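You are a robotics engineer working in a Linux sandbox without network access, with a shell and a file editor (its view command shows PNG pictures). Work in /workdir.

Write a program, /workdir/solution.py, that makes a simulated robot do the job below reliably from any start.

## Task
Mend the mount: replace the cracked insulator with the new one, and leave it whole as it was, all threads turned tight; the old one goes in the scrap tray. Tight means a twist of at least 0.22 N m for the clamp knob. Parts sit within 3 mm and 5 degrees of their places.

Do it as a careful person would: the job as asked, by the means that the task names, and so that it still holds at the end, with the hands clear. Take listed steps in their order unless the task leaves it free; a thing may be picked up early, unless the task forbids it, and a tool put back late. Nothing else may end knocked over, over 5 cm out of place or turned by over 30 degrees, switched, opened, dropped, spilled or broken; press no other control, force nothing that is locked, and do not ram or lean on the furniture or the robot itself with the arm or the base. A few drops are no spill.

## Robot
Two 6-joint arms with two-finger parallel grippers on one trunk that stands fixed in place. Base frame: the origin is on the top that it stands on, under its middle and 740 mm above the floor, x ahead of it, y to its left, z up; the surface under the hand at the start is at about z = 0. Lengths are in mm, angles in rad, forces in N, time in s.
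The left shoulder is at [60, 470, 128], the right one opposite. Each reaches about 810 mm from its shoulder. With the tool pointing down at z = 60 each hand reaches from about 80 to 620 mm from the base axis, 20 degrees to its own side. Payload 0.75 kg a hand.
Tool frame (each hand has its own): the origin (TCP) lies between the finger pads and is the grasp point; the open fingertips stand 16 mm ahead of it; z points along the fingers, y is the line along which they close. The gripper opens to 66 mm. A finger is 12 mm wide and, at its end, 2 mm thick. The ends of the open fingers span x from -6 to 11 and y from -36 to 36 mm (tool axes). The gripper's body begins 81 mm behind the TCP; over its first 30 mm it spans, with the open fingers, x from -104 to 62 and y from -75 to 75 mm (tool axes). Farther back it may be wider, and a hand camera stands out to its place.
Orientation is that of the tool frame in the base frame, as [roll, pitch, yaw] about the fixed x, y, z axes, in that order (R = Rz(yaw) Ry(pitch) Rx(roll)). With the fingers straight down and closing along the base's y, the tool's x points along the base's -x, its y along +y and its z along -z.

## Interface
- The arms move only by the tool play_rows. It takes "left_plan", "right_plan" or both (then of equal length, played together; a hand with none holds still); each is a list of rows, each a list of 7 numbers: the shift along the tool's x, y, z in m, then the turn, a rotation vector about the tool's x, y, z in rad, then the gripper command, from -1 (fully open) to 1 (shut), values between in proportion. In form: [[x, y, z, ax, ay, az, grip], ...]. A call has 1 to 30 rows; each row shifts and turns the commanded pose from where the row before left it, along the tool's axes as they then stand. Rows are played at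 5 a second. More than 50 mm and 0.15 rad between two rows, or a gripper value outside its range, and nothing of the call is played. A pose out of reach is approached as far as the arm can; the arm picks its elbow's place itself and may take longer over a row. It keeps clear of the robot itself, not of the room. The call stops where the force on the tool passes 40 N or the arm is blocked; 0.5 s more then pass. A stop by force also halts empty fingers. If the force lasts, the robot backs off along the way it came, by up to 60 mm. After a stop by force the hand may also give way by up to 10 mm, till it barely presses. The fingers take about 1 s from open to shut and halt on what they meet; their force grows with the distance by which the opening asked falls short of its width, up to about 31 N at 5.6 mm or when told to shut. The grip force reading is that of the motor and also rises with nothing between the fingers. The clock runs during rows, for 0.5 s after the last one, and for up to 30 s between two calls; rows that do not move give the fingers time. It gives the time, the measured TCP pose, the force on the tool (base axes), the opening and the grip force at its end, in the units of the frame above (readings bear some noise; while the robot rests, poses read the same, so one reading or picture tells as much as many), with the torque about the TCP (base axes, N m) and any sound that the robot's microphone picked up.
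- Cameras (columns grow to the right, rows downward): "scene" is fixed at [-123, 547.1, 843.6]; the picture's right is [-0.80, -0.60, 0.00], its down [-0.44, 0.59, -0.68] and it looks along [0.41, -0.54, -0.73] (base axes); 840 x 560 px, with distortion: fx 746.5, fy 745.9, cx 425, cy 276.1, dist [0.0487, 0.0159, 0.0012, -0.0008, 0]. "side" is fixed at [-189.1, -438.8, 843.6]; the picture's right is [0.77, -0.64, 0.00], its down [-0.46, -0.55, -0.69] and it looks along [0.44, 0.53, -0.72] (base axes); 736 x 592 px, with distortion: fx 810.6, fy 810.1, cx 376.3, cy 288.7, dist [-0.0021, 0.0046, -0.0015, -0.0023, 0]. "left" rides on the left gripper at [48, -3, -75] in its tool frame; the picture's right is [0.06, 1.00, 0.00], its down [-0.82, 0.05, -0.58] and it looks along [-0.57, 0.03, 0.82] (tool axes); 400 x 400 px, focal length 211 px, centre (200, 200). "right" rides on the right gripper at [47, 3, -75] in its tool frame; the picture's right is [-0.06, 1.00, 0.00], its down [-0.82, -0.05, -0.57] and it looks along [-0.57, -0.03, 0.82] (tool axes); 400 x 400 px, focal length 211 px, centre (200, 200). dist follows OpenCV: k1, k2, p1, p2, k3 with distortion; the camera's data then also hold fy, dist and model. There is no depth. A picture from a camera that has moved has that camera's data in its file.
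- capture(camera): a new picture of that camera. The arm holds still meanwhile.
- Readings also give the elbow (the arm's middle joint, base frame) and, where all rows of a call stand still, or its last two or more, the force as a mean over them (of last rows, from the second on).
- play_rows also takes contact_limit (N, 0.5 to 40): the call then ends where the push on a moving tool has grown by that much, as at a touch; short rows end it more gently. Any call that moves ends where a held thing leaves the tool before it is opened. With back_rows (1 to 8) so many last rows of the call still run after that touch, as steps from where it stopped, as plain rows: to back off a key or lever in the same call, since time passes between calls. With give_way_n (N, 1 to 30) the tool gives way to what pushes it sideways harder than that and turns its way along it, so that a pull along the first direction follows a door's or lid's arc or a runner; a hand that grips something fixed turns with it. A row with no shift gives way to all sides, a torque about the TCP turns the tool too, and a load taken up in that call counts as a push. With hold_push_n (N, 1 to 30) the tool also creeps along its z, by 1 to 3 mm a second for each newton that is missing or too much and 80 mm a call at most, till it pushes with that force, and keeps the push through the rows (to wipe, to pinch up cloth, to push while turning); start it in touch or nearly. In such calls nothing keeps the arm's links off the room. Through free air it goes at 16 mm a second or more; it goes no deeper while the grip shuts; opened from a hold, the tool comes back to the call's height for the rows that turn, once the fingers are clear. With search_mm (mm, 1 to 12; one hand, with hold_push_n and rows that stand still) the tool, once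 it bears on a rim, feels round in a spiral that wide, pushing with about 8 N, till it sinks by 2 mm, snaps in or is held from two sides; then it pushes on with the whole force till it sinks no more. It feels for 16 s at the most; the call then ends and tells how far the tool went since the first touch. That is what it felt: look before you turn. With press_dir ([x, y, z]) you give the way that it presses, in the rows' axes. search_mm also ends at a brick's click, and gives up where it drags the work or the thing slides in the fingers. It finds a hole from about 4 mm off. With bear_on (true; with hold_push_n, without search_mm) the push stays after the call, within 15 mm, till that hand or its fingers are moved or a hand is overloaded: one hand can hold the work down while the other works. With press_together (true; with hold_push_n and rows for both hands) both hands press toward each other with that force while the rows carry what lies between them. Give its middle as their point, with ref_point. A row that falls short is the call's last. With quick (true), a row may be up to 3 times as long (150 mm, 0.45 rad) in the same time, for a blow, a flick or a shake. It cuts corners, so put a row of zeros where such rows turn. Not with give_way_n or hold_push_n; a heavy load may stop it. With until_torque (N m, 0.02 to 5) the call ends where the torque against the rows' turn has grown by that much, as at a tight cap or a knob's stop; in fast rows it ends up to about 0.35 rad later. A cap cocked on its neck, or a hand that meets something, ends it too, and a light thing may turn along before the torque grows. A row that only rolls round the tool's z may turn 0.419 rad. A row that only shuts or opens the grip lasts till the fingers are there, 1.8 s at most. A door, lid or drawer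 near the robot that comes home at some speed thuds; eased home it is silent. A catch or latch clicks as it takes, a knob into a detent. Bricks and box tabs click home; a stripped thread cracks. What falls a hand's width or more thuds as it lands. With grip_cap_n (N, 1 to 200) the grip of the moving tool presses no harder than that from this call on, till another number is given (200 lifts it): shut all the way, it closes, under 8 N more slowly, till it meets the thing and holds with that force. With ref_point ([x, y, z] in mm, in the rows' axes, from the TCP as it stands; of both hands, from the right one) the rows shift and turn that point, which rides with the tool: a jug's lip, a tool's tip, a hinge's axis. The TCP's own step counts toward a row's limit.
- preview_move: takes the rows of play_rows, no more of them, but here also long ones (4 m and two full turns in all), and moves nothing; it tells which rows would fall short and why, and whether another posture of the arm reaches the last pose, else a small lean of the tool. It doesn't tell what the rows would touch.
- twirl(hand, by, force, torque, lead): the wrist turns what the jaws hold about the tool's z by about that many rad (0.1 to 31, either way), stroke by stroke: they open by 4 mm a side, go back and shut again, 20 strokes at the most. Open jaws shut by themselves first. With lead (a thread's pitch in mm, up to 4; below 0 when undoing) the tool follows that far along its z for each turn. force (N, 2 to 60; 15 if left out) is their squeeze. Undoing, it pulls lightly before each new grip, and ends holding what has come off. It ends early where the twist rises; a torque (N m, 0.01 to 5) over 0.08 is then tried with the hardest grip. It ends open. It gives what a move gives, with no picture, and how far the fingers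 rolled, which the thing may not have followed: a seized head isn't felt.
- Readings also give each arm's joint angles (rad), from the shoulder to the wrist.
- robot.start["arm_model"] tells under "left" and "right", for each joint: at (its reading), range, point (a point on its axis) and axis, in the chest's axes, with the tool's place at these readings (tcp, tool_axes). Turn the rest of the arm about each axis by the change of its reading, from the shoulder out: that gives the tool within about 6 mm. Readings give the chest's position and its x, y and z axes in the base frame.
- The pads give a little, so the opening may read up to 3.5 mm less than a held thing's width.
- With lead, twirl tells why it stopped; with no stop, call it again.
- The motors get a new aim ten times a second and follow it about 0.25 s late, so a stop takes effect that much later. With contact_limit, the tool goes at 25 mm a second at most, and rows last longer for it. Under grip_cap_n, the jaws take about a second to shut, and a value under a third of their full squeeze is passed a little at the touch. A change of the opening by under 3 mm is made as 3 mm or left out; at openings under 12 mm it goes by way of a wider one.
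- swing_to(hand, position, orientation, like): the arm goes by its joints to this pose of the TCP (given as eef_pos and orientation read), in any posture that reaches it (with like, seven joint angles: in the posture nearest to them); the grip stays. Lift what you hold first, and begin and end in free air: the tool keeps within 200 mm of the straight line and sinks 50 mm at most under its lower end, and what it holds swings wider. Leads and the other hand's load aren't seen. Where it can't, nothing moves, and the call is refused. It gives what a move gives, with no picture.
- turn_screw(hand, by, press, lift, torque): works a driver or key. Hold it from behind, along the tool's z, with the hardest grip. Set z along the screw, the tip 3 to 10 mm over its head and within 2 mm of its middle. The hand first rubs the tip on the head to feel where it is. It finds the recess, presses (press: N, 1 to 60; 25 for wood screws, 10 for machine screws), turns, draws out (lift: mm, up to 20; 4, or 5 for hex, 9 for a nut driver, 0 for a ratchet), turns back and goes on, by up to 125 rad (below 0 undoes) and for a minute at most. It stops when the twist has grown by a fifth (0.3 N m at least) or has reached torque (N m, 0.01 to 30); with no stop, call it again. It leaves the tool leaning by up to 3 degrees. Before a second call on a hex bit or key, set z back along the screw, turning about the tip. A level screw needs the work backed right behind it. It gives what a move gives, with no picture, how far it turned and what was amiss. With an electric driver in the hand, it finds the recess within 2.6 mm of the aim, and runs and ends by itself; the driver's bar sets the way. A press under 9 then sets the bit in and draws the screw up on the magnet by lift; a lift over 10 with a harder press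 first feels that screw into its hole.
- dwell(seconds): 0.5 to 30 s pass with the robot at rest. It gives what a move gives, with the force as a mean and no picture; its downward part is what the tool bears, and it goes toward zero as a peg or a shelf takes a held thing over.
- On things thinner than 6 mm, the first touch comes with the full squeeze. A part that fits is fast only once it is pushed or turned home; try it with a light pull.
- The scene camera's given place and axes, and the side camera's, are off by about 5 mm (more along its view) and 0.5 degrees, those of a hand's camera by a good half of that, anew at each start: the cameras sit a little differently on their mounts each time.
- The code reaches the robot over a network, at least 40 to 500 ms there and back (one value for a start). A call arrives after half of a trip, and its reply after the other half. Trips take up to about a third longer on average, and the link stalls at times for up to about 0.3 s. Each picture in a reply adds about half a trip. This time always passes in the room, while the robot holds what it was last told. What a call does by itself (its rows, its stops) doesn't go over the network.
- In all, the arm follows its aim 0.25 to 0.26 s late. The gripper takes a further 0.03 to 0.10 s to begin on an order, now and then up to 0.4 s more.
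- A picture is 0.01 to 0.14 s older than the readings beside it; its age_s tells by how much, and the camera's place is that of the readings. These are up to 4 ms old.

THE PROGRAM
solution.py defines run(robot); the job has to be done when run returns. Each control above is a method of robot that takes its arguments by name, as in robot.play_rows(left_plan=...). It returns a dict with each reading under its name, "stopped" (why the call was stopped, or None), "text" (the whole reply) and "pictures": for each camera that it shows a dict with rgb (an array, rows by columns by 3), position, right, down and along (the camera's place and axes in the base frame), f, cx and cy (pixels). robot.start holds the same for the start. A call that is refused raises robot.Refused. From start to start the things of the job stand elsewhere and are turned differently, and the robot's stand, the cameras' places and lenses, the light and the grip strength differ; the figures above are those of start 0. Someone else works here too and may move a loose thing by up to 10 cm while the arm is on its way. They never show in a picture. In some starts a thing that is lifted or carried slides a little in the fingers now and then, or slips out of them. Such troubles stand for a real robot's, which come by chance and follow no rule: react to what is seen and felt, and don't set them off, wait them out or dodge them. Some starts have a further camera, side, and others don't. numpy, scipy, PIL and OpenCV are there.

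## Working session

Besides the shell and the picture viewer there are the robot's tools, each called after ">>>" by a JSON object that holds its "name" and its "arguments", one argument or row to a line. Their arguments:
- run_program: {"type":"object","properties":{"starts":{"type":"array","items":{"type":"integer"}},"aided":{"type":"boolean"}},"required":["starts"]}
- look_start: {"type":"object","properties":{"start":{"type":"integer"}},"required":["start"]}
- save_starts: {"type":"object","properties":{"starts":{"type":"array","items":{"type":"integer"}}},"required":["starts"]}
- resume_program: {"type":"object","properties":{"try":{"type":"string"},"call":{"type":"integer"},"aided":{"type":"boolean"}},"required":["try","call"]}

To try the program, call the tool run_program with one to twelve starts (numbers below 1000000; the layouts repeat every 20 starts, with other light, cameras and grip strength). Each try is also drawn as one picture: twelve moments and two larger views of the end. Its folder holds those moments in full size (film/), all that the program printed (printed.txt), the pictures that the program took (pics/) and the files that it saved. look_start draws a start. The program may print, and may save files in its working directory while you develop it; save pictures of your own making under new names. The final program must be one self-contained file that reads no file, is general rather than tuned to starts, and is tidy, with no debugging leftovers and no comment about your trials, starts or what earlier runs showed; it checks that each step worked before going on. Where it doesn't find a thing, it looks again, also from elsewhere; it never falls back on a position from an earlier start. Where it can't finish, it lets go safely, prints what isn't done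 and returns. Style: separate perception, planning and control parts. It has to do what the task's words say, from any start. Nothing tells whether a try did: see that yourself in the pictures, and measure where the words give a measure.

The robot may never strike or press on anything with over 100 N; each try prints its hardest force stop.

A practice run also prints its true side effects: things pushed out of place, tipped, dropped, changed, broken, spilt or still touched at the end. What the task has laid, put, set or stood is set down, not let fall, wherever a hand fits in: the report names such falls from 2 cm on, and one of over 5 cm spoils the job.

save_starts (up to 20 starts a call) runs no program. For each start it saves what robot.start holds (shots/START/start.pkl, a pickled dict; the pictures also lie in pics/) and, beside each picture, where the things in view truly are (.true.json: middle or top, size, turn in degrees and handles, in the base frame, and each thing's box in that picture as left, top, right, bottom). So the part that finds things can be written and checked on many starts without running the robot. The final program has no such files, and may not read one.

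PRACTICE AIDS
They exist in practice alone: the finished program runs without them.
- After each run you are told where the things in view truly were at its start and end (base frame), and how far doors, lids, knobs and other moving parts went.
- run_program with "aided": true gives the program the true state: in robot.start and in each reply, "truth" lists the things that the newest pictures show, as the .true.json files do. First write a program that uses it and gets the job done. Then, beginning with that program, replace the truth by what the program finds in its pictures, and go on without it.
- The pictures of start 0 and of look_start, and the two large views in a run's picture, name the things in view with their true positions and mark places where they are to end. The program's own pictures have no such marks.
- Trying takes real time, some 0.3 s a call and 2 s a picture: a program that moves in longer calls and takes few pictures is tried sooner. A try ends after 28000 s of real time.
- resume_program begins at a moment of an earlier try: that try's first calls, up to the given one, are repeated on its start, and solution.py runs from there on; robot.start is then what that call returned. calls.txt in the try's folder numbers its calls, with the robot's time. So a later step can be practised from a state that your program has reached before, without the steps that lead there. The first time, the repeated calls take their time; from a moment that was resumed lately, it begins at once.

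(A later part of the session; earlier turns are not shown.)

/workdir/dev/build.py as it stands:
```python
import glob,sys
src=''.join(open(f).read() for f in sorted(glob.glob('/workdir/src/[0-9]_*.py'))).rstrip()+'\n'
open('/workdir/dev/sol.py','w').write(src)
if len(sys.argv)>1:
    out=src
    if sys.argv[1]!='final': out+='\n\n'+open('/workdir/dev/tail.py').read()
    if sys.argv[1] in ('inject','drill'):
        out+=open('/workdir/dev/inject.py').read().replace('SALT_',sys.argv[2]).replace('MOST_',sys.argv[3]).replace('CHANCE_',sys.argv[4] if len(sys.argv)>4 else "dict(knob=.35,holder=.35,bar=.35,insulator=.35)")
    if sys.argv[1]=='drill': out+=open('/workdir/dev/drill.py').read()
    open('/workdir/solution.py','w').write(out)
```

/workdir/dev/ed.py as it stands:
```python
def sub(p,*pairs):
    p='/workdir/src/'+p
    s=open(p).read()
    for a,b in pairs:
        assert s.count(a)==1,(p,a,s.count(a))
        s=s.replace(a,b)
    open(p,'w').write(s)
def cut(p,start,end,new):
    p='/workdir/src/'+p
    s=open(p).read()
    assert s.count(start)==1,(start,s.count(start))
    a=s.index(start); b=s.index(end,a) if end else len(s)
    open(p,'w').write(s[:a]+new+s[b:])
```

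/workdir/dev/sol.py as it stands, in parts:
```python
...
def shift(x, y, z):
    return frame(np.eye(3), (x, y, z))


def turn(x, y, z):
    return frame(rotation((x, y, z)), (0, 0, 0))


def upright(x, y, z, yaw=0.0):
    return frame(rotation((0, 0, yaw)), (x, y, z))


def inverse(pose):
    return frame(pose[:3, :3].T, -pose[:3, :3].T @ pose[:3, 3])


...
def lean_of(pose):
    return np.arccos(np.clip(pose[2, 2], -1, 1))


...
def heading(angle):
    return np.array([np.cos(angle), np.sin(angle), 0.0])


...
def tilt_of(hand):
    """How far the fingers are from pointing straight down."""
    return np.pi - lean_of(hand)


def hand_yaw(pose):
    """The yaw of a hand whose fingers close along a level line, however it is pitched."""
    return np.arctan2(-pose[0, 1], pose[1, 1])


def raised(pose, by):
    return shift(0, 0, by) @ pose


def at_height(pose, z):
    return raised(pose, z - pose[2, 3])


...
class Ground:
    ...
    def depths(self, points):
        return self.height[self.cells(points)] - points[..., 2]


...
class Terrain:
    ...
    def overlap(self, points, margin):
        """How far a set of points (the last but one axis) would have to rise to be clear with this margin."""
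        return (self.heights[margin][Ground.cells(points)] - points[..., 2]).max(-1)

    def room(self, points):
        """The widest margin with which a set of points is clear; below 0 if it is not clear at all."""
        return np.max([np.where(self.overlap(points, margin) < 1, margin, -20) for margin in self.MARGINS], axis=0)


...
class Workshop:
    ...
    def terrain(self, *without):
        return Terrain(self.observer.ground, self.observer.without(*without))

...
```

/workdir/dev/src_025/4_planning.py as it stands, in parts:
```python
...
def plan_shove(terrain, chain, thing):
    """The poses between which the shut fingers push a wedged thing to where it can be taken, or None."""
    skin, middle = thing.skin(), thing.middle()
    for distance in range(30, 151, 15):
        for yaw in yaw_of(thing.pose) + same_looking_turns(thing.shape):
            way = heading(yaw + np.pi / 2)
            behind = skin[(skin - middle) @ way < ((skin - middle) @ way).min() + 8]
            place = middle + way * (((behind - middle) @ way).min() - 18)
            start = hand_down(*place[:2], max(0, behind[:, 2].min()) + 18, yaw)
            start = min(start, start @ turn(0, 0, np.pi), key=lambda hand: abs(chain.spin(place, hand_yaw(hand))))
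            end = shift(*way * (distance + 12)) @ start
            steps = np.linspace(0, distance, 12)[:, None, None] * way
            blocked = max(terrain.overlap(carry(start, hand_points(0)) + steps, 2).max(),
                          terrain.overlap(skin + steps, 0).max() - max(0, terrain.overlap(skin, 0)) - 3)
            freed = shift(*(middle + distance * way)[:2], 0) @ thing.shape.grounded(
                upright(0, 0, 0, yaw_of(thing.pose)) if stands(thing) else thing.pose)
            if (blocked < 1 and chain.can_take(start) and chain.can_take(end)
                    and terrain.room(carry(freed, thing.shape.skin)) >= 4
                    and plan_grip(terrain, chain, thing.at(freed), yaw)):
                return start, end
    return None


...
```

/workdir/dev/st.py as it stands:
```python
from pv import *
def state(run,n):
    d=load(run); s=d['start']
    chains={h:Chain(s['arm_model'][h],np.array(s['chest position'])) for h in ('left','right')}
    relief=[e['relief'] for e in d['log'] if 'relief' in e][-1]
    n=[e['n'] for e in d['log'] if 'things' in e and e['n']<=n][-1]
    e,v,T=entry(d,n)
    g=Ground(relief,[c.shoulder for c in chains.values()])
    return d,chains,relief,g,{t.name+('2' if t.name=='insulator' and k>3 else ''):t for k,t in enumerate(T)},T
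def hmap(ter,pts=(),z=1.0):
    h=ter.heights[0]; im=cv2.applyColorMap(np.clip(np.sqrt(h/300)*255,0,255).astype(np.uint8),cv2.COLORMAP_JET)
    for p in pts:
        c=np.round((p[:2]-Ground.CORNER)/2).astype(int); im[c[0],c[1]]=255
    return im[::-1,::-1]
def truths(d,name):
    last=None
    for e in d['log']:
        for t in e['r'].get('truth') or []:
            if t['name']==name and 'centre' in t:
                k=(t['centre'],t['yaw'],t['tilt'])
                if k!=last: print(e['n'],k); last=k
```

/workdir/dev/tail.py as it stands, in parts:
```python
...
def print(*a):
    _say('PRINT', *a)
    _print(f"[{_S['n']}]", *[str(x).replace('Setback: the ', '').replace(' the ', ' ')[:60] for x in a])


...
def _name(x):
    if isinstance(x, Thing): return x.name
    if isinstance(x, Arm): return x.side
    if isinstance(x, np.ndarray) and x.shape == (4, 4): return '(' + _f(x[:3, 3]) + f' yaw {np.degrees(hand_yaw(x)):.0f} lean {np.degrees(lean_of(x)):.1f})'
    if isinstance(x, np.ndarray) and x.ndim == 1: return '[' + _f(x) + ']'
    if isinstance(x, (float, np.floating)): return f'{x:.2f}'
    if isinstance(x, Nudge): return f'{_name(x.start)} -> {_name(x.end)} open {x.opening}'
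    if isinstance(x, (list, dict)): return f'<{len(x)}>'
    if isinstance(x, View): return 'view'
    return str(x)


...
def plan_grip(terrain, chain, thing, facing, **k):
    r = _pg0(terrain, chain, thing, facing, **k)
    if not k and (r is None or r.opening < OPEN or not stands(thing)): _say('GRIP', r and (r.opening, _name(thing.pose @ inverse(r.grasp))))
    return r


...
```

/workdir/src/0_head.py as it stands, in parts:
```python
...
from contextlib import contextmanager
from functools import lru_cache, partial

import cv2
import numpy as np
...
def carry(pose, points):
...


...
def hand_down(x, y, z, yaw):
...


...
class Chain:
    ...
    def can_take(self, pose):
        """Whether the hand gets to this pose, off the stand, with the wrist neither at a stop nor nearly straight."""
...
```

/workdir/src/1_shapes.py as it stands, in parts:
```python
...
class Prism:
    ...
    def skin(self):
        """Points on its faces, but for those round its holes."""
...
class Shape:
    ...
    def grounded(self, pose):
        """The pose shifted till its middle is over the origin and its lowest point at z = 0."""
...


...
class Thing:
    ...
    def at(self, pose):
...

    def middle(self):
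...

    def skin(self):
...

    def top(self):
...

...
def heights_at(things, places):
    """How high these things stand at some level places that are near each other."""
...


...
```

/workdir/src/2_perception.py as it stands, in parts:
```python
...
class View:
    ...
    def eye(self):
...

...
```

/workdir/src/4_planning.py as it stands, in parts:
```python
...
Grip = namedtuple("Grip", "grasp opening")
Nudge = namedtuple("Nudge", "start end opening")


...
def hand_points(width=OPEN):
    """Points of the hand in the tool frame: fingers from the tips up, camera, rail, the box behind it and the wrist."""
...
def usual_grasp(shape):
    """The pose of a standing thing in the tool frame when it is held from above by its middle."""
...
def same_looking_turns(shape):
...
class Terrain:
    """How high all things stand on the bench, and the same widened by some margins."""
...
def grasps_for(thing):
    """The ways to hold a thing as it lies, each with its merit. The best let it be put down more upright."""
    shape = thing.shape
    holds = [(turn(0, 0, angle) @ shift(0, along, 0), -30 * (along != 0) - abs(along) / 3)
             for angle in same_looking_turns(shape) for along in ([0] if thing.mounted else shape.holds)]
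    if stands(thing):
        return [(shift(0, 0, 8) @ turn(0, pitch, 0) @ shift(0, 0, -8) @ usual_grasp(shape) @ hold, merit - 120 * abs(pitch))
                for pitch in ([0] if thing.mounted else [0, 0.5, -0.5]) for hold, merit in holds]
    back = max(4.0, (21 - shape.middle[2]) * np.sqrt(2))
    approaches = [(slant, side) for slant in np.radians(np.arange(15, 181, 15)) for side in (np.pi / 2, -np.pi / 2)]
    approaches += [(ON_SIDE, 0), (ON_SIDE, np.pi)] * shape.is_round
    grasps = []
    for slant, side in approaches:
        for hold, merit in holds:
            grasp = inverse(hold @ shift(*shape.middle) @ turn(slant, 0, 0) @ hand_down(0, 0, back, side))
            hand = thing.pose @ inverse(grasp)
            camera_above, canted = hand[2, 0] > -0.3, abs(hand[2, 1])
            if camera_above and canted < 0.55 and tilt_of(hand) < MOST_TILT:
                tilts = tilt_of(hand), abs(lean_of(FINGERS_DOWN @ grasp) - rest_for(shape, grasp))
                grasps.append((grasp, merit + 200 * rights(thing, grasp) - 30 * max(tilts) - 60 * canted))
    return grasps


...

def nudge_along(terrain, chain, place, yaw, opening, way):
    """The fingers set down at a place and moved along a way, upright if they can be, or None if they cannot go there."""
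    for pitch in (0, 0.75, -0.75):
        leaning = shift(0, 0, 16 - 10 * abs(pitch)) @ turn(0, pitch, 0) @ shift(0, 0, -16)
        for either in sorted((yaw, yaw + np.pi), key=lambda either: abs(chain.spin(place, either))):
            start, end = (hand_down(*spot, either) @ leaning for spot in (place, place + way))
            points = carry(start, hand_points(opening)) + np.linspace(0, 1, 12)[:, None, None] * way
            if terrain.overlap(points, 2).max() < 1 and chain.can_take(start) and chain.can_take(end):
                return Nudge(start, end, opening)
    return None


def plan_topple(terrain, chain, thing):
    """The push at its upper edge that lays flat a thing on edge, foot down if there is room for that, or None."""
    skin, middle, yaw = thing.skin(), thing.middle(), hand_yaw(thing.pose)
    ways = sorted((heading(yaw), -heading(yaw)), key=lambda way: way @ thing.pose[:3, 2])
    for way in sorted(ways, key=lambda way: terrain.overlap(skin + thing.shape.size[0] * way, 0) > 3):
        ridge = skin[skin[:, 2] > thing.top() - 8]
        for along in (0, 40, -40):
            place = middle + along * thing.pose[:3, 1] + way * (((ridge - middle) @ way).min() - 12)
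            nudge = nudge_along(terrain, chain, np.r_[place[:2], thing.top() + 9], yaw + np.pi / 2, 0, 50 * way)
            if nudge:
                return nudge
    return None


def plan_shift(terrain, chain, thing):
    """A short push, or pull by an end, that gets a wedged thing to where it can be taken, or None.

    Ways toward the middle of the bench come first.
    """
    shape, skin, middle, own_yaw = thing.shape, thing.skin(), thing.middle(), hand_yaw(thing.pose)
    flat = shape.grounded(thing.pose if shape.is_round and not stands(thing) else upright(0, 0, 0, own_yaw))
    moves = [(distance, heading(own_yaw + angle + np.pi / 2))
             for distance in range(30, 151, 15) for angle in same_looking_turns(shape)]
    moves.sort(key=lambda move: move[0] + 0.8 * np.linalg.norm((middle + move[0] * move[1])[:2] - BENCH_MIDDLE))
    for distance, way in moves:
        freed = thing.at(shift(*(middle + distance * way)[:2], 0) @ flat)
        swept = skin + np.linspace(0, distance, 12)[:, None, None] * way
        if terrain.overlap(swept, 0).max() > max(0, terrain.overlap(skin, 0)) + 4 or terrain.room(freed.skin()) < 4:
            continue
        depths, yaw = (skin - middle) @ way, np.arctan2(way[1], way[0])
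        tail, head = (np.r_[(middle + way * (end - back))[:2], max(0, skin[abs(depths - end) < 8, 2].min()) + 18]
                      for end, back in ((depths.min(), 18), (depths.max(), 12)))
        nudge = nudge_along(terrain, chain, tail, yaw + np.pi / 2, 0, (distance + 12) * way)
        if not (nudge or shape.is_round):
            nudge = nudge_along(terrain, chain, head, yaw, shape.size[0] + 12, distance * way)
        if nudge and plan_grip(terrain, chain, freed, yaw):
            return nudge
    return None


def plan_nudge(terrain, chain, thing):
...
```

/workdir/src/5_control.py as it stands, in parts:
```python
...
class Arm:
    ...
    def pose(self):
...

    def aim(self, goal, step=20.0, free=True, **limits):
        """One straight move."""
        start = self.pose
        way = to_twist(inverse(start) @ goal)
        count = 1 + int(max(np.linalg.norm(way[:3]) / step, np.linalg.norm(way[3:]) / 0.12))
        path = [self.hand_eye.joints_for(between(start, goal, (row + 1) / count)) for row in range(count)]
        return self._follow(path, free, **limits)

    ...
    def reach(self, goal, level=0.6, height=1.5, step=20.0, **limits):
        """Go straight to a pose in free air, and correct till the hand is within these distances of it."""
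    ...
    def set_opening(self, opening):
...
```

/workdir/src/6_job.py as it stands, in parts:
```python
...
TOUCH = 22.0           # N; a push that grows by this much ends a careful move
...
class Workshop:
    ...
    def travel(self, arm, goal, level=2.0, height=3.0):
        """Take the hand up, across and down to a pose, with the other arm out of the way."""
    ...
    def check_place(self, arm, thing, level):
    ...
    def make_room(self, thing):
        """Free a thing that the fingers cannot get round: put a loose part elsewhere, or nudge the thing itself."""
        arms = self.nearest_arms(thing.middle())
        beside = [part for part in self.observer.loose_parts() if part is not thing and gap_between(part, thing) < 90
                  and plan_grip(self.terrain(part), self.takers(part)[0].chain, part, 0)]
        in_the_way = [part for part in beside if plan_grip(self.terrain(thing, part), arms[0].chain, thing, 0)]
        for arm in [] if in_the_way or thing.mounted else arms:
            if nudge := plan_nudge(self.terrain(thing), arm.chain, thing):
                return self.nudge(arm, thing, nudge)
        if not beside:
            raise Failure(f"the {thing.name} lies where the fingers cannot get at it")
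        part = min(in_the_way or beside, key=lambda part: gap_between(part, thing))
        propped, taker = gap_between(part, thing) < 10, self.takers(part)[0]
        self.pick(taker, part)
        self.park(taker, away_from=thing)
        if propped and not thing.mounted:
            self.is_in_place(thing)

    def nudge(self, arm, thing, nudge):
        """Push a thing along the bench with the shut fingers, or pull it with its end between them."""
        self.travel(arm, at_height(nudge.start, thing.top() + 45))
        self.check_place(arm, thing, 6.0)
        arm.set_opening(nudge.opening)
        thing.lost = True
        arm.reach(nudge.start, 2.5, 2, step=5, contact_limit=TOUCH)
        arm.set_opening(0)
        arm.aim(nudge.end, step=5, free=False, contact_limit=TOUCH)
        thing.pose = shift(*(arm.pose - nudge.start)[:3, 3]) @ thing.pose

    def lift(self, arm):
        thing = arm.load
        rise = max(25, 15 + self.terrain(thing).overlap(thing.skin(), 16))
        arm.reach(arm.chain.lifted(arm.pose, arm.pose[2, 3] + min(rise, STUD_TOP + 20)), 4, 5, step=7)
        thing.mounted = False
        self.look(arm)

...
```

```bash
cd /workdir/dev; python - <<'E'
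from ed import *
sub('5_control.py',
('''    def aim(self, goal, step=20.0, free=True, **limits):
        """One straight move."""
        start = self.pose
''','''    def aim(self, goal, step=20.0, free=True, start=None, **limits):
        """One straight move, from where the hand is or from a start that it presses toward."""
        start = self.pose if start is None else start
'''))
sub('4_planning.py',
('''Nudge = namedtuple("Nudge", "start end opening")
''',''),
('''def nudge_along(terrain, chain, place, yaw, opening, way):
    """The fingers set down at a place and moved along a way, upright if they can be, or None if they cannot go there."""
''','''def nudge_along(terrain, chain, place, way):
    """The first and last pose of the shut fingers as they go from a place along a way, or None if they cannot."""
    yaw = np.arctan2(way[1], way[0]) + np.pi / 2
'''),
("hand_points(opening)) + np.linspace","hand_points(0)) + np.linspace"),
("return Nudge(start, end, opening)","return start, end"),
("""            nudge = nudge_along(terrain, chain, np.r_[place[:2], thing.top() + 9], yaw + np.pi / 2, 0, 50 * way)
            if nudge:
""","""            if nudge := nudge_along(terrain, chain, np.r_[place[:2], thing.top() + 9], 50 * way):
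"""),
("A short push, or pull by an end, that gets a wedged thing to where it can be taken, or None.","A short move that gets a wedged thing to where it can be taken, or None.\n\n    The fingers push it from behind; if they do not fit in there, they drag a flat thing by pressing on its top."),
("""by pressing on its top.

    Ways toward""","""by pressing on its top.
    Ways toward"""),
("""        depths, yaw = (skin - middle) @ way, np.arctan2(way[1], way[0])
        tail, head = (np.r_[(middle + way * (end - back))[:2], max(0, skin[abs(depths - end) < 8, 2].min()) + 18]
                      for end, back in ((depths.min(), 18), (depths.max(), 12)))
        nudge = nudge_along(terrain, chain, tail, yaw + np.pi / 2, 0, (distance + 12) * way)
        if not (nudge or shape.is_round):
            nudge = nudge_along(terrain, chain, head, yaw, shape.size[0] + 12, distance * way)
        if nudge and plan_grip(terrain, chain, freed, yaw):
            return nudge
""","""        depths = (skin - middle) @ way
        behind = np.r_[(middle + way * (depths.min() - 18))[:2], max(0, skin[depths < depths.min() + 8, 2].min()) + 18]
        for place in [behind] + [on_top] * (not shape.is_round):
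            nudge = nudge_along(terrain, chain, place, (distance + 12) * way)
            if nudge and plan_grip(terrain, chain, freed, own_yaw):
                return nudge
"""),
("""    moves = [(distance, heading(own_yaw + angle + np.pi / 2))
             for distance in range(30, 151, 15) for angle in same_looking_turns(shape)]
""","""    on_top = np.r_[middle[:2], heights_at([thing], middle[None])[0] + 12]
    moves = [(distance, heading(own_yaw + angle))
             for distance in range(15, 196, 15) for angle in np.arange(0, 2 * np.pi, np.pi / (12 if shape.is_round else 2))]
"""),
("""        return [(shift(0, 0, 8) @ turn(0, pitch, 0) @ shift(0, 0, -8) @ usual_grasp(shape) @ hold, merit - 120 * abs(pitch))
                for pitch in ([0] if thing.mounted else [0, 0.5, -0.5]) for hold, merit in holds]
""","""        styles = [(np.eye(4), 0)]
        if not thing.mounted:
            styles += [(shift(0, 0, 8) @ turn(0, pitch, 0) @ shift(0, 0, -8), -60) for pitch in (0.5, -0.5)]
            styles += [(shift(0, 0, shape.size[2] / 3), -90)] * (not shape.is_round)
        return [(style @ usual_grasp(shape) @ hold, merit + more) for style, more in styles for hold, merit in holds]
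"""))
sub('6_job.py',("return self.nudge(arm, thing, nudge)","return self.nudge(arm, thing, *nudge)"))
cut('6_job.py','    def nudge(','    def lift(','''    def nudge(self, arm, thing, start, end):
        """Move a thing along the bench with the shut fingers."""
        self.travel(arm, at_height(start, thing.top() + 45))
        self.check_place(arm, thing, 6.0)
        arm.set_opening(0)
        thing.lost = True
        arm.reach(raised(start, 9), 2.5, 2, step=5, contact_limit=TOUCH)
        arm.aim(start, step=3, free=False)
        arm.aim(end, step=5, free=False, start=start, contact_limit=TOUCH)
        thing.pose = shift(*(arm.pose - start)[:2, 3], 0) @ thing.pose

''')
s=open('tail.py').read()
s=s.replace("    if isinstance(x, Nudge): return f'{_name(x.start)} -> {_name(x.end)} open {x.opening}'\n","")
open('tail.py','w').write(s)
E
python build.py; cat > t14.py <<'E'
from st import *
import time
def hs(p): return f"{p[:3,3].round()} yaw {np.degrees(hand_yaw(p)):.0f} tilt {np.degrees(tilt_of(p)):.0f}"
for run,n,name in (('025_start50',303,'new insulator'),('025_start51',301,'feed bar'),('028_start43',187,'holder'),('028_start54',291,'feed bar'),('028_start40',306,'feed bar'),('028_start40',283,'feed bar')):
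    d,chains,relief,g,N,T=state(run,n)
    t=N[name]
    if run=='028_start43': t.pose=upright(342.4,122.6,17.3,np.radians(-4))@turn(0,0.213,0)@shift(0,0,-11)
    if run=='028_start40': t.pose=upright(152.7,96.9,0,0)
    print(run,t.middle().round(),round(lean_of(t.pose),2))
    ter=Terrain(g,[x for x in T if x is not t])
    for h,c in chains.items():
        t0=time.time()
        r=plan_grip(ter,c,t,0); q=plan_nudge(ter,c,t)
        print('  ',h,r and hs(t.pose@inverse(r.grasp)),'|',q and (hs(q[0]),hs(q[1])),round(time.time()-t0,2))
E
python t14.py
```

```text
025_start50 [ 36. 341.  20.] 1.57
   left None | ('[-11. 353.  26.] yaw -117 tilt 43', '[ 53. 320.  26.] yaw -117 tilt 43') 0.14
   right None | None 0.25
025_start51 [348. 186.   4.] 0.0
   left None | ('[348. 186.  20.] yaw 179 tilt 0', '[348. 213.  20.] yaw 179 tilt 0') 0.04
   right None | None 0.03
028_start43 [342. 123.  17.] 0.21
   left None | None 0.04
   right None | None 0.02
028_start54 [165.  26.   4.] 0.0
   left None | None 0.03
   right None | None 0.04
028_start40 [153.  97.   4.] 0.0
   left None | ('[153.  97.  20.] yaw -0 tilt 0', '[153. -50.  20.] yaw -0 tilt 0') 0.16
   right None | ('[153.  97.  20.] yaw -0 tilt 0', '[153. -50.  20.] yaw -0 tilt 0') 0.14
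028_start40 [153.  97.   4.] 0.0
   left None | None 0.02
   right None | None 0.02
```

```bash
cd /workdir/dev; cat > t18.py <<'E'
from st import *
ims=[]
for run,n,name in (('028_start43',187,'holder'),('028_start54',291,'feed bar'),('028_start40',283,'feed bar')):
    d,chains,relief,g,N,T=state(run,n)
    t=N[name]
    if run=='028_start43': t.pose=upright(342.4,122.6,17.3,np.radians(-4))@turn(0,0.213,0)@shift(0,0,-11)
    if run=='028_start40': t.pose=upright(152.7,96.9,0,0)
    ter=Terrain(g,[x for x in T if x is not t])
    im=hmap(ter,t.skin())[90:430,150:470]
    ims.append(cv2.resize(im,None,fx=1.3,fy=1.3,interpolation=cv2.INTER_NEAREST))
    c=chains['left']
    for a in range(4):
        way=heading(hand_yaw(t.pose)+a*np.pi/2)
        out=[]
        for dist in (15,30,45,90,150,195):
            sw=t.skin()+np.linspace(0,dist,12)[:,None,None]*way
            fr=t.at(shift(*(t.middle()+dist*way)[:2],0)@t.shape.grounded(upright(0,0,0,hand_yaw(t.pose))))
            top=np.r_[t.middle()[:2], heights_at([t], t.middle()[None])[0] + 12]
            out.append((int(ter.overlap(sw,0).max()),int(ter.room(fr.skin())),bool(nudge_along(ter,c,top,(dist+12)*way)),bool(plan_grip(ter,c,fr,0))))
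        print(run,way.round(1),round(ter.overlap(t.skin(),0)),' '.join(f'{o[0]},{o[1]},{"nN"[o[2]]}{"gG"[o[3]]}' for o in out))
cv2.imwrite('/workdir/v/m.png',np.hstack(ims))
E
python t18.py
```

```text
028_start43 [ 1.  -0.1  0. ] 6 31,-20,ng 59,-20,ng 84,-20,ng 164,-20,ng 233,-20,ng 230,-20,ng
028_start43 [0.1 1.  0. ] 6 8,-20,NG 13,-20,NG 14,-20,nG 18,-20,ng 18,-20,nG 18,-20,nG
028_start43 [-1.   0.1  0. ] 6 5,-20,nG 5,-20,nG 5,-20,nG 50,-20,ng 87,-20,ng 87,-20,ng
028_start43 [-0.1 -1.   0. ] 6 5,-20,NG 5,-20,NG 5,-20,NG 5,-20,NG 5,8,nG 5,16,nG
028_start54 [1. 0. 0.] 0 15,-20,ng 15,-20,ng 60,-20,ng 90,-20,ng 90,-20,ng 90,-20,ng
028_start54 [-0.  1.  0.] 0 0,2,Ng 0,2,Ng 0,2,Ng 0,2,Ng 25,-20,NG 25,-20,nG
028_start54 [-1. -0.  0.] 0 0,16,nG 0,28,nG 0,28,nG 0,8,ng 155,-20,ng 330,-20,ng
028_start54 [ 0. -1.  0.] 0 0,2,Ng 0,2,Ng 0,0,Ng 34,-20,NG 34,-20,nG 34,-20,ng
028_start40 [1. 0. 0.] 0 15,-20,ng 15,-20,ng 60,-20,ng 89,-20,ng 89,8,nG 89,-20,ng
028_start40 [0. 1. 0.] 0 0,0,Ng 44,-20,Ng 44,-20,Ng 44,-20,nG 44,-20,nG 44,-20,nG
028_start40 [-1.  0.  0.] 0 21,-20,nG 24,-20,nG 24,-20,nG 60,-20,nG 205,-20,ng 355,-20,ng
028_start40 [-0. -1.  0.] 0 21,-20,Ng 21,-20,Ng 21,-20,Ng 21,-20,ng 21,-20,nG 21,-20,nG
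```

View /workdir/v/m.png

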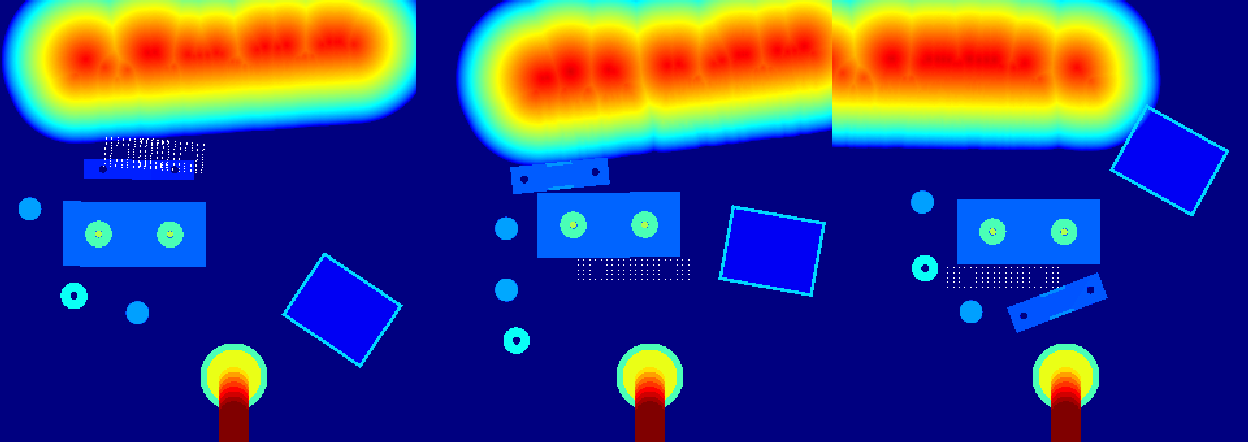

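```bash
cd /workdir/dev; python - <<'E'
from ed import *
cut('4_planning.py','def nudge_along(','def plan_topple(','''def nudge_along(terrain, chain, place, way):
    """The first and last pose of the shut fingers as they go from a place along a way, or None if they cannot.

    At best they stand upright and go with a flat side ahead.
    """
    ahead, steps = np.arctan2(way[1], way[0]), np.linspace(0, 1, 12)[:, None, None] * way
    for pitch, angle in product((0, 0.75, -0.75), (np.pi / 2, -np.pi / 2, 0, np.pi)):
        leaning = shift(0, 0, 16 - 10 * abs(pitch)) @ turn(0, pitch, 0) @ shift(0, 0, -16)
        start, end = (hand_down(*spot, ahead + angle) @ leaning for spot in (place, place + way))
        if (terrain.overlap(carry(start, hand_points(0)) + steps, 2).max() < 1
                and chain.can_take(start) and chain.can_take(end)):
            return start, end
    return None


''')
sub('4_planning.py',("nudge_along(terrain, chain, place, (distance + 12) * way)","nudge_along(terrain, chain, place, min(distance + 12, 100) * way)"))
sub('0_head.py',("from functools import lru_cache, partial\n","from functools import lru_cache, partial\nfrom itertools import product\n"))
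E
python build.py; python t14.py; python build.py drill 12 7 "dict(holder=.45,bar=.4,insulator=.1,knob=.05)"; cd ..; python -c "import solution"; rm -f trace.txt
```

```text
025_start50 [ 36. 341.  20.] 1.57
   left None | ('[-11. 353.  26.] yaw -117 tilt 43', '[ 53. 320.  26.] yaw -117 tilt 43') 0.17
   right None | None 0.37
025_start51 [348. 186.   4.] 0.0
   left None | ('[348. 186.  20.] yaw 179 tilt 0', '[348. 213.  20.] yaw 179 tilt 0') 0.03
   right None | None 0.06
028_start43 [342. 123.  17.] 0.21
   left None | ('[342. 123.  32.] yaw 176 tilt 0', '[335.  23.  32.] yaw 176 tilt 0') 0.04
   right None | None 0.03
028_start54 [165.  26.   4.] 0.0
   left None | ('[165.  26.  20.] yaw 0 tilt 0', '[138.  26.  20.] yaw 0 tilt 0') 0.03
   right None | ('[165.  26.  20.] yaw 0 tilt 0', '[138.  26.  20.] yaw 0 tilt 0') 0.03
028_start40 [153.  97.   4.] 0.0
   left None | ('[153.  97.  20.] yaw -0 tilt 0', '[153.  -3.  20.] yaw -0 tilt 0') 0.16
   right None | ('[153.  97.  20.] yaw -0 tilt 0', '[153.  -3.  20.] yaw -0 tilt 0') 0.14
028_start40 [153.  97.   4.] 0.0
   left None | None 0.02
   right None | None 0.01
```

>>> {"name": "run_program", "arguments": {
  "starts": [41,43,47,52,54,56],
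  "aided": true
}}

```text
start 41: the program ran to its end; ended at 2285 s after 729 calls; force stops 0; side effects: none; picture: runs/030_start41/film.png
truly, at the start (base frame, mm): insulator middle [352.0, 257.0, 23.0], turned -142.0 degrees; insulator middle [280.0, 45.0, 38.0], turned -90.0 degrees; copper feed bar middle [280.0, 100.0, 64.0], turned -90.0 degrees; electrode holder middle [280.0, 100.0, 79.0], turned -90.0 degrees; clamp knob middle [280.0, 155.0, 94.0], turned -90.0 degrees; clamp knob middle [280.0, 45.0, 94.0], turned -90.0 degrees; cracked insulator middle [280.0, 155.0, 38.0], turned -90.0 degrees; scrap tray top [133.0, -198.0, 4.0], turned -83.0 degrees; scrap tray middle [133.0, -198.0, 18.0], turned -83.0 degrees; leaflet middle [582.0, 2.0, 133.0], turned -103.0 degrees
truly, at the end (base frame, mm): insulator middle [352.0, 257.0, 23.0], turned -142.0 degrees; insulator middle [279.0, 44.0, 38.0], turned -84.0 degrees; copper feed bar middle [189.0, 106.0, 4.0], turned -87.0 degrees; electrode holder middle [318.0, -101.0, 11.0], turned -179.0 degrees; clamp knob middle [238.0, 257.0, 12.0], turned 163.0 degrees; clamp knob middle [-72.0, 119.0, 12.0], turned -168.0 degrees; cracked insulator middle [280.0, 155.0, 38.0], turned -90.0 degrees; scrap tray top [133.0, -198.0, 4.0], turned -83.0 degrees; scrap tray middle [133.0, -198.0, 18.0], turned -83.0 degrees; leaflet middle [582.0, 2.0, 133.0], turned -103.0 degrees
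  ok feed bar 33
  ok feed bar 33
[325] holder had to be got free.
[365] holder had to be got free.
  ok holder 105
  ok feed bar 37
  ok feed bar 38
[503] feed bar had to be got free.
[544] feed bar had to be got free.
[582] feed bar had to be got free.
  ok feed bar 18
  ok holder 73
[729] calls 729 cpu 1551

start 43: the program ran to its end; ended at 1674 s after 492 calls; force stops 0; side effects: none; picture: runs/030_start43/film.png
truly, at the start (base frame, mm): insulator middle [136.0, 242.0, 23.0], turned -79.0 degrees; insulator middle [230.0, 95.0, 38.0], turned -90.0 degrees; copper feed bar middle [230.0, 150.0, 64.0], turned -90.0 degrees; electrode holder middle [230.0, 150.0, 79.0], turned -90.0 degrees; clamp knob middle [230.0, 205.0, 94.0], turned -90.0 degrees; clamp knob middle [230.0, 95.0, 94.0], turned -90.0 degrees; cracked insulator middle [230.0, 205.0, 38.0], turned -90.0 degrees; scrap tray top [113.0, -168.0, 4.0], turned -124.0 degrees
truly, at the end (base frame, mm): insulator middle [136.0, 242.0, 23.0], turned -79.0 degrees; insulator middle [230.0, 96.0, 38.0], turned -90.0 degrees; copper feed bar middle [395.0, 120.0, 4.0], turned -89.0 degrees; electrode holder middle [298.0, 116.0, 54.0], turned -172.0 degrees; clamp knob middle [264.0, 313.0, 12.0], turned 134.0 degrees; clamp knob middle [123.0, 144.0, 12.0], turned 105.0 degrees; cracked insulator middle [230.0, 205.0, 38.0], turned -90.0 degrees; scrap tray top [113.0, -168.0, 4.0], turned -124.0 degrees; leaflet middle [524.0, 23.0, 133.0], turned -94.0 degrees
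  ok holder 15
  ok holder 63
  ok feed bar 23
[294] right knob is not where it was.
  ok right knob 42
  ok holder 18
[492] FAILED the holder was not found within reach
[492] calls 492 cpu 1892

start 47: the program ran to its end; ended at 1348 s after 541 calls; force stops 0; side effects: none; picture: runs/030_start47/film.png
truly, at the start (base frame, mm): insulator middle [154.0, 145.0, 23.0], turned -41.0 degrees; insulator middle [230.0, -5.0, 38.0], turned -90.0 degrees; copper feed bar middle [230.0, 50.0, 64.0], turned -90.0 degrees; electrode holder middle [230.0, 50.0, 79.0], turned -90.0 degrees; clamp knob middle [230.0, 105.0, 94.0], turned -90.0 degrees; clamp knob middle [230.0, -5.0, 94.0], turned -90.0 degrees; cracked insulator middle [230.0, 105.0, 38.0], turned -90.0 degrees; scrap tray top [129.0, -157.0, 4.0], turned -68.0 degrees; leaflet middle [542.0, -23.0, 133.0], turned -88.0 degrees; scrap tray middle [129.0, -157.0, 18.0], turned -68.0 degrees
truly, at the end (base frame, mm): insulator middle [159.0, 142.0, 23.0], turned -45.0 degrees; insulator middle [230.0, -5.0, 38.0], turned -90.0 degrees; copper feed bar middle [350.0, 130.0, 4.0], turned -60.0 degrees; electrode holder middle [92.0, 120.0, 11.0], turned 111.0 degrees; clamp knob middle [232.0, 212.0, 12.0], turned 175.0 degrees; clamp knob middle [340.0, 75.0, 16.0], turned -176.0 degrees; cracked insulator middle [230.0, 105.0, 38.0], turned -90.0 degrees; scrap tray top [129.0, -157.0, 4.0], turned -68.0 degrees; scrap tray middle [129.0, -157.0, 18.0], turned -68.0 degrees
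[193] holder lies other way up.
[202] holder had to be got free.
[222] holder had to be got free.
[241] holder had to be got free.
  ok holder 88
  ok holder 38
  ok feed bar 19
  ok holder 19
[387] holder is not where it was.
  ok holder 16
  ok feed bar 56
  ok holder 17
[541] calls 541 cpu 652

start 52: the program ran to its end; ended at 1691 s after 688 calls; force stops 0; side effects: none; picture: runs/030_start52/film.png
truly, at the start (base frame, mm): insulator middle [230.0, 204.0, 23.0], turned 124.0 degrees; insulator middle [230.0, -5.0, 38.0], turned -90.0 degrees; copper feed bar middle [230.0, 50.0, 64.0], turned -90.0 degrees; electrode holder middle [230.0, 50.0, 79.0], turned -90.0 degrees; clamp knob middle [230.0, 105.0, 94.0], turned -90.0 degrees; clamp knob middle [230.0, -5.0, 94.0], turned -90.0 degrees; cracked insulator middle [230.0, 105.0, 38.0], turned -90.0 degrees; scrap tray top [85.0, -188.0, 4.0], turned -80.0 degrees; leaflet middle [542.0, 32.0, 133.0], turned -89.0 degrees; scrap tray middle [85.0, -188.0, 18.0], turned -80.0 degrees
truly, at the end (base frame, mm): insulator middle [339.0, 126.0, 23.0], turned -54.0 degrees; insulator middle [231.0, -5.0, 38.0], turned -88.0 degrees; copper feed bar middle [303.0, 63.0, 4.0], turned -89.0 degrees; electrode holder middle [81.0, 44.0, 11.0], turned -69.0 degrees; clamp knob middle [165.0, 190.0, 12.0], turned -83.0 degrees; clamp knob middle [318.0, -85.0, 12.0], turned 7.0 degrees; cracked insulator middle [230.0, 106.0, 38.0], turned -86.0 degrees; scrap tray top [85.0, -188.0, 4.0], turned -80.0 degrees; leaflet middle [542.0, 32.0, 133.0], turned -89.0 degrees; scrap tray middle [85.0, -188.0, 18.0], turned -80.0 degrees
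[247] holder does not rest as it was put.
  ok holder 77
  ok new insulator 51
  ok feed bar 20
  ok holder 18
  ok right knob 82
[497] holder had to be got free.
[523] holder had to be got free.
  ok holder 20
  ok right knob 79
[688] calls 688 cpu 445

start 54: the program ran to its end; ended at 819 s after 412 calls; force stops 0; side effects: none; picture: runs/030_start54/film.png
truly, at the start (base frame, mm): insulator middle [54.0, 194.0, 23.0], turned -74.0 degrees; insulator middle [230.0, -5.0, 38.0], turned -90.0 degrees; copper feed bar middle [230.0, 50.0, 64.0], turned -90.0 degrees; electrode holder middle [230.0, 50.0, 79.0], turned -90.0 degrees; clamp knob middle [230.0, 105.0, 94.0], turned -90.0 degrees; clamp knob middle [230.0, -5.0, 94.0], turned -90.0 degrees; cracked insulator middle [230.0, 105.0, 38.0], turned -90.0 degrees; scrap tray top [189.0, -200.0, 4.0], turned -101.0 degrees; leaflet middle [440.0, -52.0, 133.0], turned -84.0 degrees; scrap tray middle [189.0, -200.0, 18.0], turned -101.0 degrees
truly, at the end (base frame, mm): insulator middle [54.0, 194.0, 23.0], turned -74.0 degrees; insulator middle [230.0, -5.0, 38.0], turned -90.0 degrees; copper feed bar middle [132.0, 6.0, 4.0], turned -90.0 degrees; electrode holder middle [307.0, 123.0, 11.0], turned 89.0 degrees; clamp knob middle [192.0, 231.0, 12.0], turned -61.0 degrees; clamp knob middle [132.0, 137.0, 12.0], turned -131.0 degrees; cracked insulator middle [230.0, 105.0, 38.0], turned -90.0 degrees; scrap tray top [189.0, -200.0, 4.0], turned -101.0 degrees; leaflet middle [443.0, -53.0, 133.0], turned -85.0 degrees; scrap tray middle [189.0, -200.0, 18.0], turned -101.0 degrees
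  ok holder 17
[225] holder had to be got free.
[246] holder had to be got free.
[267] holder had to be got free.
[289] holder had to be got free.
[309] holder had to be got free.
[329] holder had to be got free.
[350] holder had to be got free.
[370] holder had to be got free.
[391] holder had to be got free.
[412] holder had to be got free.
[412] FAILED the holder had to be got free
[412] calls 412 cpu 80

start 56: the program ran to its end; ended at 1238 s after 265 calls; force stops 1, the hardest at 44 N; side effects: none; picture: runs/030_start56/film.png
truly, at the start (base frame, mm): insulator middle [17.0, 242.0, 23.0], turned -141.0 degrees; insulator middle [180.0, 45.0, 38.0], turned -90.0 degrees; copper feed bar middle [180.0, 100.0, 64.0], turned -90.0 degrees; electrode holder middle [180.0, 100.0, 79.0], turned -90.0 degrees; clamp knob middle [180.0, 155.0, 94.0], turned -90.0 degrees; clamp knob middle [180.0, 45.0, 94.0], turned -90.0 degrees; cracked insulator middle [180.0, 155.0, 38.0], turned -90.0 degrees; scrap tray top [121.0, -241.0, 4.0], turned -63.0 degrees; scrap tray middle [121.0, -241.0, 18.0], turned -63.0 degrees; leaflet middle [462.0, 69.0, 133.0], turned -74.0 degrees
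truly, at the end (base frame, mm): insulator middle [17.0, 242.0, 23.0], turned -141.0 degrees; insulator middle [180.0, 45.0, 38.0], turned -90.0 degrees; copper feed bar middle [127.0, -62.0, 4.0], turned -60.0 degrees; electrode holder middle [225.0, 295.0, 21.0], turned -78.0 degrees; clamp knob middle [175.0, 260.0, 12.0], turned 169.0 degrees; clamp knob middle [83.0, 150.0, 12.0], turned 50.0 degrees; cracked insulator middle [180.0, 155.0, 38.0], turned -90.0 degrees; scrap tray top [121.0, -241.0, 4.0], turned -63.0 degrees; scrap tray middle [121.0, -241.0, 18.0], turned -63.0 degrees
[265] FAILED the holder was not found within reach
[265] calls 265 cpu 1530
```

```bash
cd /workdir; for s in 54 56 43; do echo == $s; grep -n -E "DROP|EXAMINE|make_room|nudge|press|PRINT|!!" runs/030_start$s/trace.txt | cut -c1-205 | sed -n '/DROP/,$p' | tail -n 100 | awk -v s=$s '{a[NR]=$0} END{if(s==54){for(i=4;i<=18;i++)print a[i]} else {for(i=NR-11;i<=NR;i++)print a[i]}}'; done
```

```text
== 54
170:[221]         press (193.3 245.2 19.3 yaw -60 lean 179.9) e 1.2 1.3 3.5 | -0.1 0.1 0.3 F -1 1 19 w 35.1
174:[225] PRINT Setback: the holder had to be got free.
180:[228]   make_room holder
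197:[242]         press (194.0 243.9 18.8 yaw -60 lean 179.8) e 1.5 -1.0 3.7 | -0.3 -0.0 -0.0 F -4 0 22 w 35.9
201:[246] PRINT Setback: the holder had to be got free.
207:[249]   make_room holder
224:[263]         press (193.8 244.3 19.3 yaw -60 lean 179.8) e 0.1 -1.3 3.3 | -0.3 -0.2 -0.4 F -2 4 24 w 35.1
228:[267] PRINT Setback: the holder had to be got free.
234:[270]   make_room holder
251:[285]         press (193.7 244.3 19.1 yaw -60 lean 179.3) e 1.2 -1.9 3.5 | -0.2 -0.2 0.1 F -1 3 23 w 35.9
255:[289] PRINT Setback: the holder had to be got free.
261:[292]   make_room holder
278:[305]         press (193.7 244.3 19.8 yaw -60 lean 179.6) e 0.0 -0.5 3.7 | -0.2 -0.2 -0.0 F -1 3 23 w 35.1
282:[309] PRINT Setback: the holder had to be got free.
288:[312]   make_room holder
== 56
147:[191]       EXAMINE holder 0.53 (226.9 303.8 29.2 yaw 16 lean 97.7) middle [216.3 301.0 27.7]  TRUE 233.3 290.2 foot 0.0 tilt 90 yaw -78.0
153:[195]       EXAMINE holder 0.49 (237.7 273.2 22.1 yaw 12 lean 101.6) middle [227.1 271.0 19.8]  TRUE 233.3 290.2 foot 0.0 tilt 90 yaw -78.0
162:[201]       EXAMINE holder 0.49 (232.9 290.9 21.4 yaw -168 lean 179.9) middle [232.9 290.9 10.4]  TRUE 233.3 290.2 foot 0.0 tilt 90 yaw -78.0
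178:[210]       EXAMINE holder 0.19 (-35.9 274.5 21.2 yaw -102 lean 89.9) middle [-38.3 263.7 21.2]  TRUE 233.3 290.2 foot 0.0 tilt 90 yaw -78.0
192:[218]       EXAMINE holder 0.47 (194.8 214.6 50.3 yaw -7 lean 67.3) middle [204.9 214.4 54.5]  TRUE 233.3 290.2 foot 0.0 tilt 90 yaw -78.0
202:[224]       EXAMINE holder 0.44 (123.5 93.7 36.3 yaw 4 lean 89.8) middle [134.5 94.5 36.4]  TRUE 233.3 290.2 foot 0.0 tilt 90 yaw -78.0
210:[229]       EXAMINE holder 0.30 (-21.3 -32.9 20.9 yaw 88 lean 89.8) middle [-21.8 -43.9 20.9]  TRUE 233.3 290.2 foot 0.0 tilt 90 yaw -78.0
221:[238]       EXAMINE holder 0.44 (138.7 91.0 35.7 yaw 0 lean 90.1) middle [127.7 91.0 35.7]  TRUE 233.3 290.2 foot 0.0 tilt 90 yaw -78.0
227:[242]       EXAMINE holder 0.41 (106.1 89.7 36.1 yaw -180 lean 179.9) middle [106.1 89.7 25.1]  TRUE 233.3 290.2 foot 0.0 tilt 90 yaw -78.0
266:[263]       EXAMINE holder 0.51 (430.3 -89.0 18.3 yaw 16 lean 90.2) middle [419.7 -92.1 18.3]  TRUE 233.3 290.2 foot 0.0 tilt 90 yaw -78.0
273:[265] PRINT FAILED the holder was not found within reach
274:[265] PRINT calls 265 cpu 1530
== 43
385:[406]   PRINT DROP holder row 12
408:[422]       EXAMINE holder 0.38 (341.9 124.4 -0.3 yaw -94 lean 0.7) middle [341.8 124.4 10.7]  TRUE 287.2 118.6 foot 0.0 tilt 37 yaw -172.0
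414:[426]       EXAMINE holder 0.36 (289.4 103.2 61.4 yaw 93 lean 179.7) middle [289.3 103.3 50.4]  TRUE 287.2 118.6 foot 0.0 tilt 37 yaw -172.0
423:[432]       EXAMINE holder 0.37 (170.9 121.0 35.6 yaw -4 lean 91.1) middle [159.9 121.7 35.4]  TRUE 287.2 118.6 foot 0.0 tilt 37 yaw -172.0
433:[438]       EXAMINE holder 0.38 (277.8 99.0 35.6 yaw -39 lean 90.0) middle [269.3 105.9 35.6]  TRUE 287.2 118.6 foot 0.0 tilt 37 yaw -172.0
439:[442]       EXAMINE holder 0.28 (204.3 178.0 67.7 yaw 18 lean 0.3) middle [204.3 178.1 78.7]  TRUE 287.2 118.6 foot 0.0 tilt 37 yaw -172.0
448:[451]       EXAMINE holder 0.30 (-32.8 58.5 24.1 yaw 75 lean 103.1) middle [-35.4 48.1 21.6]  TRUE 287.2 118.6 foot 0.0 tilt 37 yaw -172.0
456:[455]       EXAMINE holder 0.17 (74.0 299.4 20.9 yaw 13 lean 90.1) middle [84.7 302.0 20.8]  TRUE 287.2 118.6 foot 0.0 tilt 37 yaw -172.0
466:[462]       EXAMINE holder 0.40 (262.5 114.8 36.4 yaw -43 lean 90.1) middle [270.5 107.2 36.4]  TRUE 287.2 118.6 foot 0.0 tilt 37 yaw -172.0
480:[470]       EXAMINE holder 0.40 (151.4 193.3 37.0 yaw -0 lean 89.6) middle [140.4 193.3 37.1]  TRUE 287.2 118.6 foot 0.0 tilt 37 yaw -172.0
525:[492] PRINT FAILED the holder was not found within reach
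526:[492] PRINT calls 492 cpu 1892
```

```bash
cd /workdir/dev; sed -n 172,203p ../runs/030_start54/trace.txt | cut -c1-150 | grep -v "look \|^  *knob"; grep "look " ../runs/030_start56/trace.txt | sed -n '/\[18[5-9]\]/p;/\[19[0-9]\]/p' | cut -c1-80; python pv.py z=1.05 030_start54 225 raw 030_start56 189 191 195 030_start43 424 426
```

```text
[225]         confirm True knob 0.90/52 d -0.9 -0.8 0.9 | -0.0 -0.0 -0.0 (195.7 246.5 0.9 yaw -150 lean 0.0)  TRUE 196.2 244.5 foot 0.0 tilt 0 yaw 165
[225]   RAISED Setback the holder had to be got free
[225] PRINT Setback: the holder had to be got free.
[225] get_clear
[228] GRIP None
[228] GRIP None
[228] pick left holder
[228]   GRIP None
[228]   make_room holder
[228]     GRIP None
[228]     GRIP None
[228]     GRIP None
[228]     pick left left knob
[228]       travel left (195.7 246.5 69.9 yaw -75 lean 180.0)
[230]       confirm True knob 0.97/58 d -0.2 0.2 1.1 | 0.1 0.0 -0.0 (196.0 246.4 1.1 yaw -150 lean 0.1)  TRUE 196.2 244.5 foot 0.0 tilt 0 yaw 165.0
[233]       confirm True knob 0.94/85 d -0.0 -0.5 1.1 | -0.1 0.1 -0.0 (195.7 246.9 1.1 yaw -150 lean 0.1)  TRUE 196.2 244.5 foot 0.0 tilt 0 yaw 165.0
[238]     park left away_from=holder
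[238]       travel left (194.0 243.9 91.4 yaw -60 lean 179.6)
[240]       set_down left (194.0 244.0 0.0 yaw -135 lean 0.0)
[242]         press (194.0 243.9 18.8 yaw -60 lean 179.8) e 1.5 -1.0 3.7 | -0.3 -0.0 -0.0 F -4 0 22 w 35.9
[246]         confirm True knob 0.93/54 d -1.5 -0.5 1.1 | 0.1 -0.0 -0.0 (197.0 244.5 1.1 yaw -135 lean 0.1)  TRUE 198.2 242.5 foot 0.0 tilt 0 yaw -180
[246]   RAISED Setback the holder had to be got free
[246] PRINT Setback: the holder had to be got free.
[246] get_clear
[249] GRIP None
[185]     look left (146.7 319.9 161.0 yaw -60 lean 179.6)  mount 0.97/157 d 0.2
[187]       look left (187.6 375.7 200.2 yaw -37 lean 179.7) NO mount 1.00/15 d 
[189]       look left (174.7 356.4 159.9 yaw -45 lean 179.6)  mount 1.00/35 d -0
[191]       look left (161.4 209.6 156.8 yaw 54 lean 179.6)  mount 0.90/94 d 1.1
[193]       look left (165.1 331.6 162.1 yaw -53 lean 179.6)  mount 0.99/70 d -1
[195]       look left (152.7 156.9 158.4 yaw 46 lean 179.0)  mount 0.99/185 d 1.
[197]       look left (200.2 196.5 200.6 yaw 64 lean 179.3)  mount 1.00/98 d -0.
[199]       look left (174.4 331.9 161.7 yaw -50 lean 179.5)  mount 1.00/54 d -0
```

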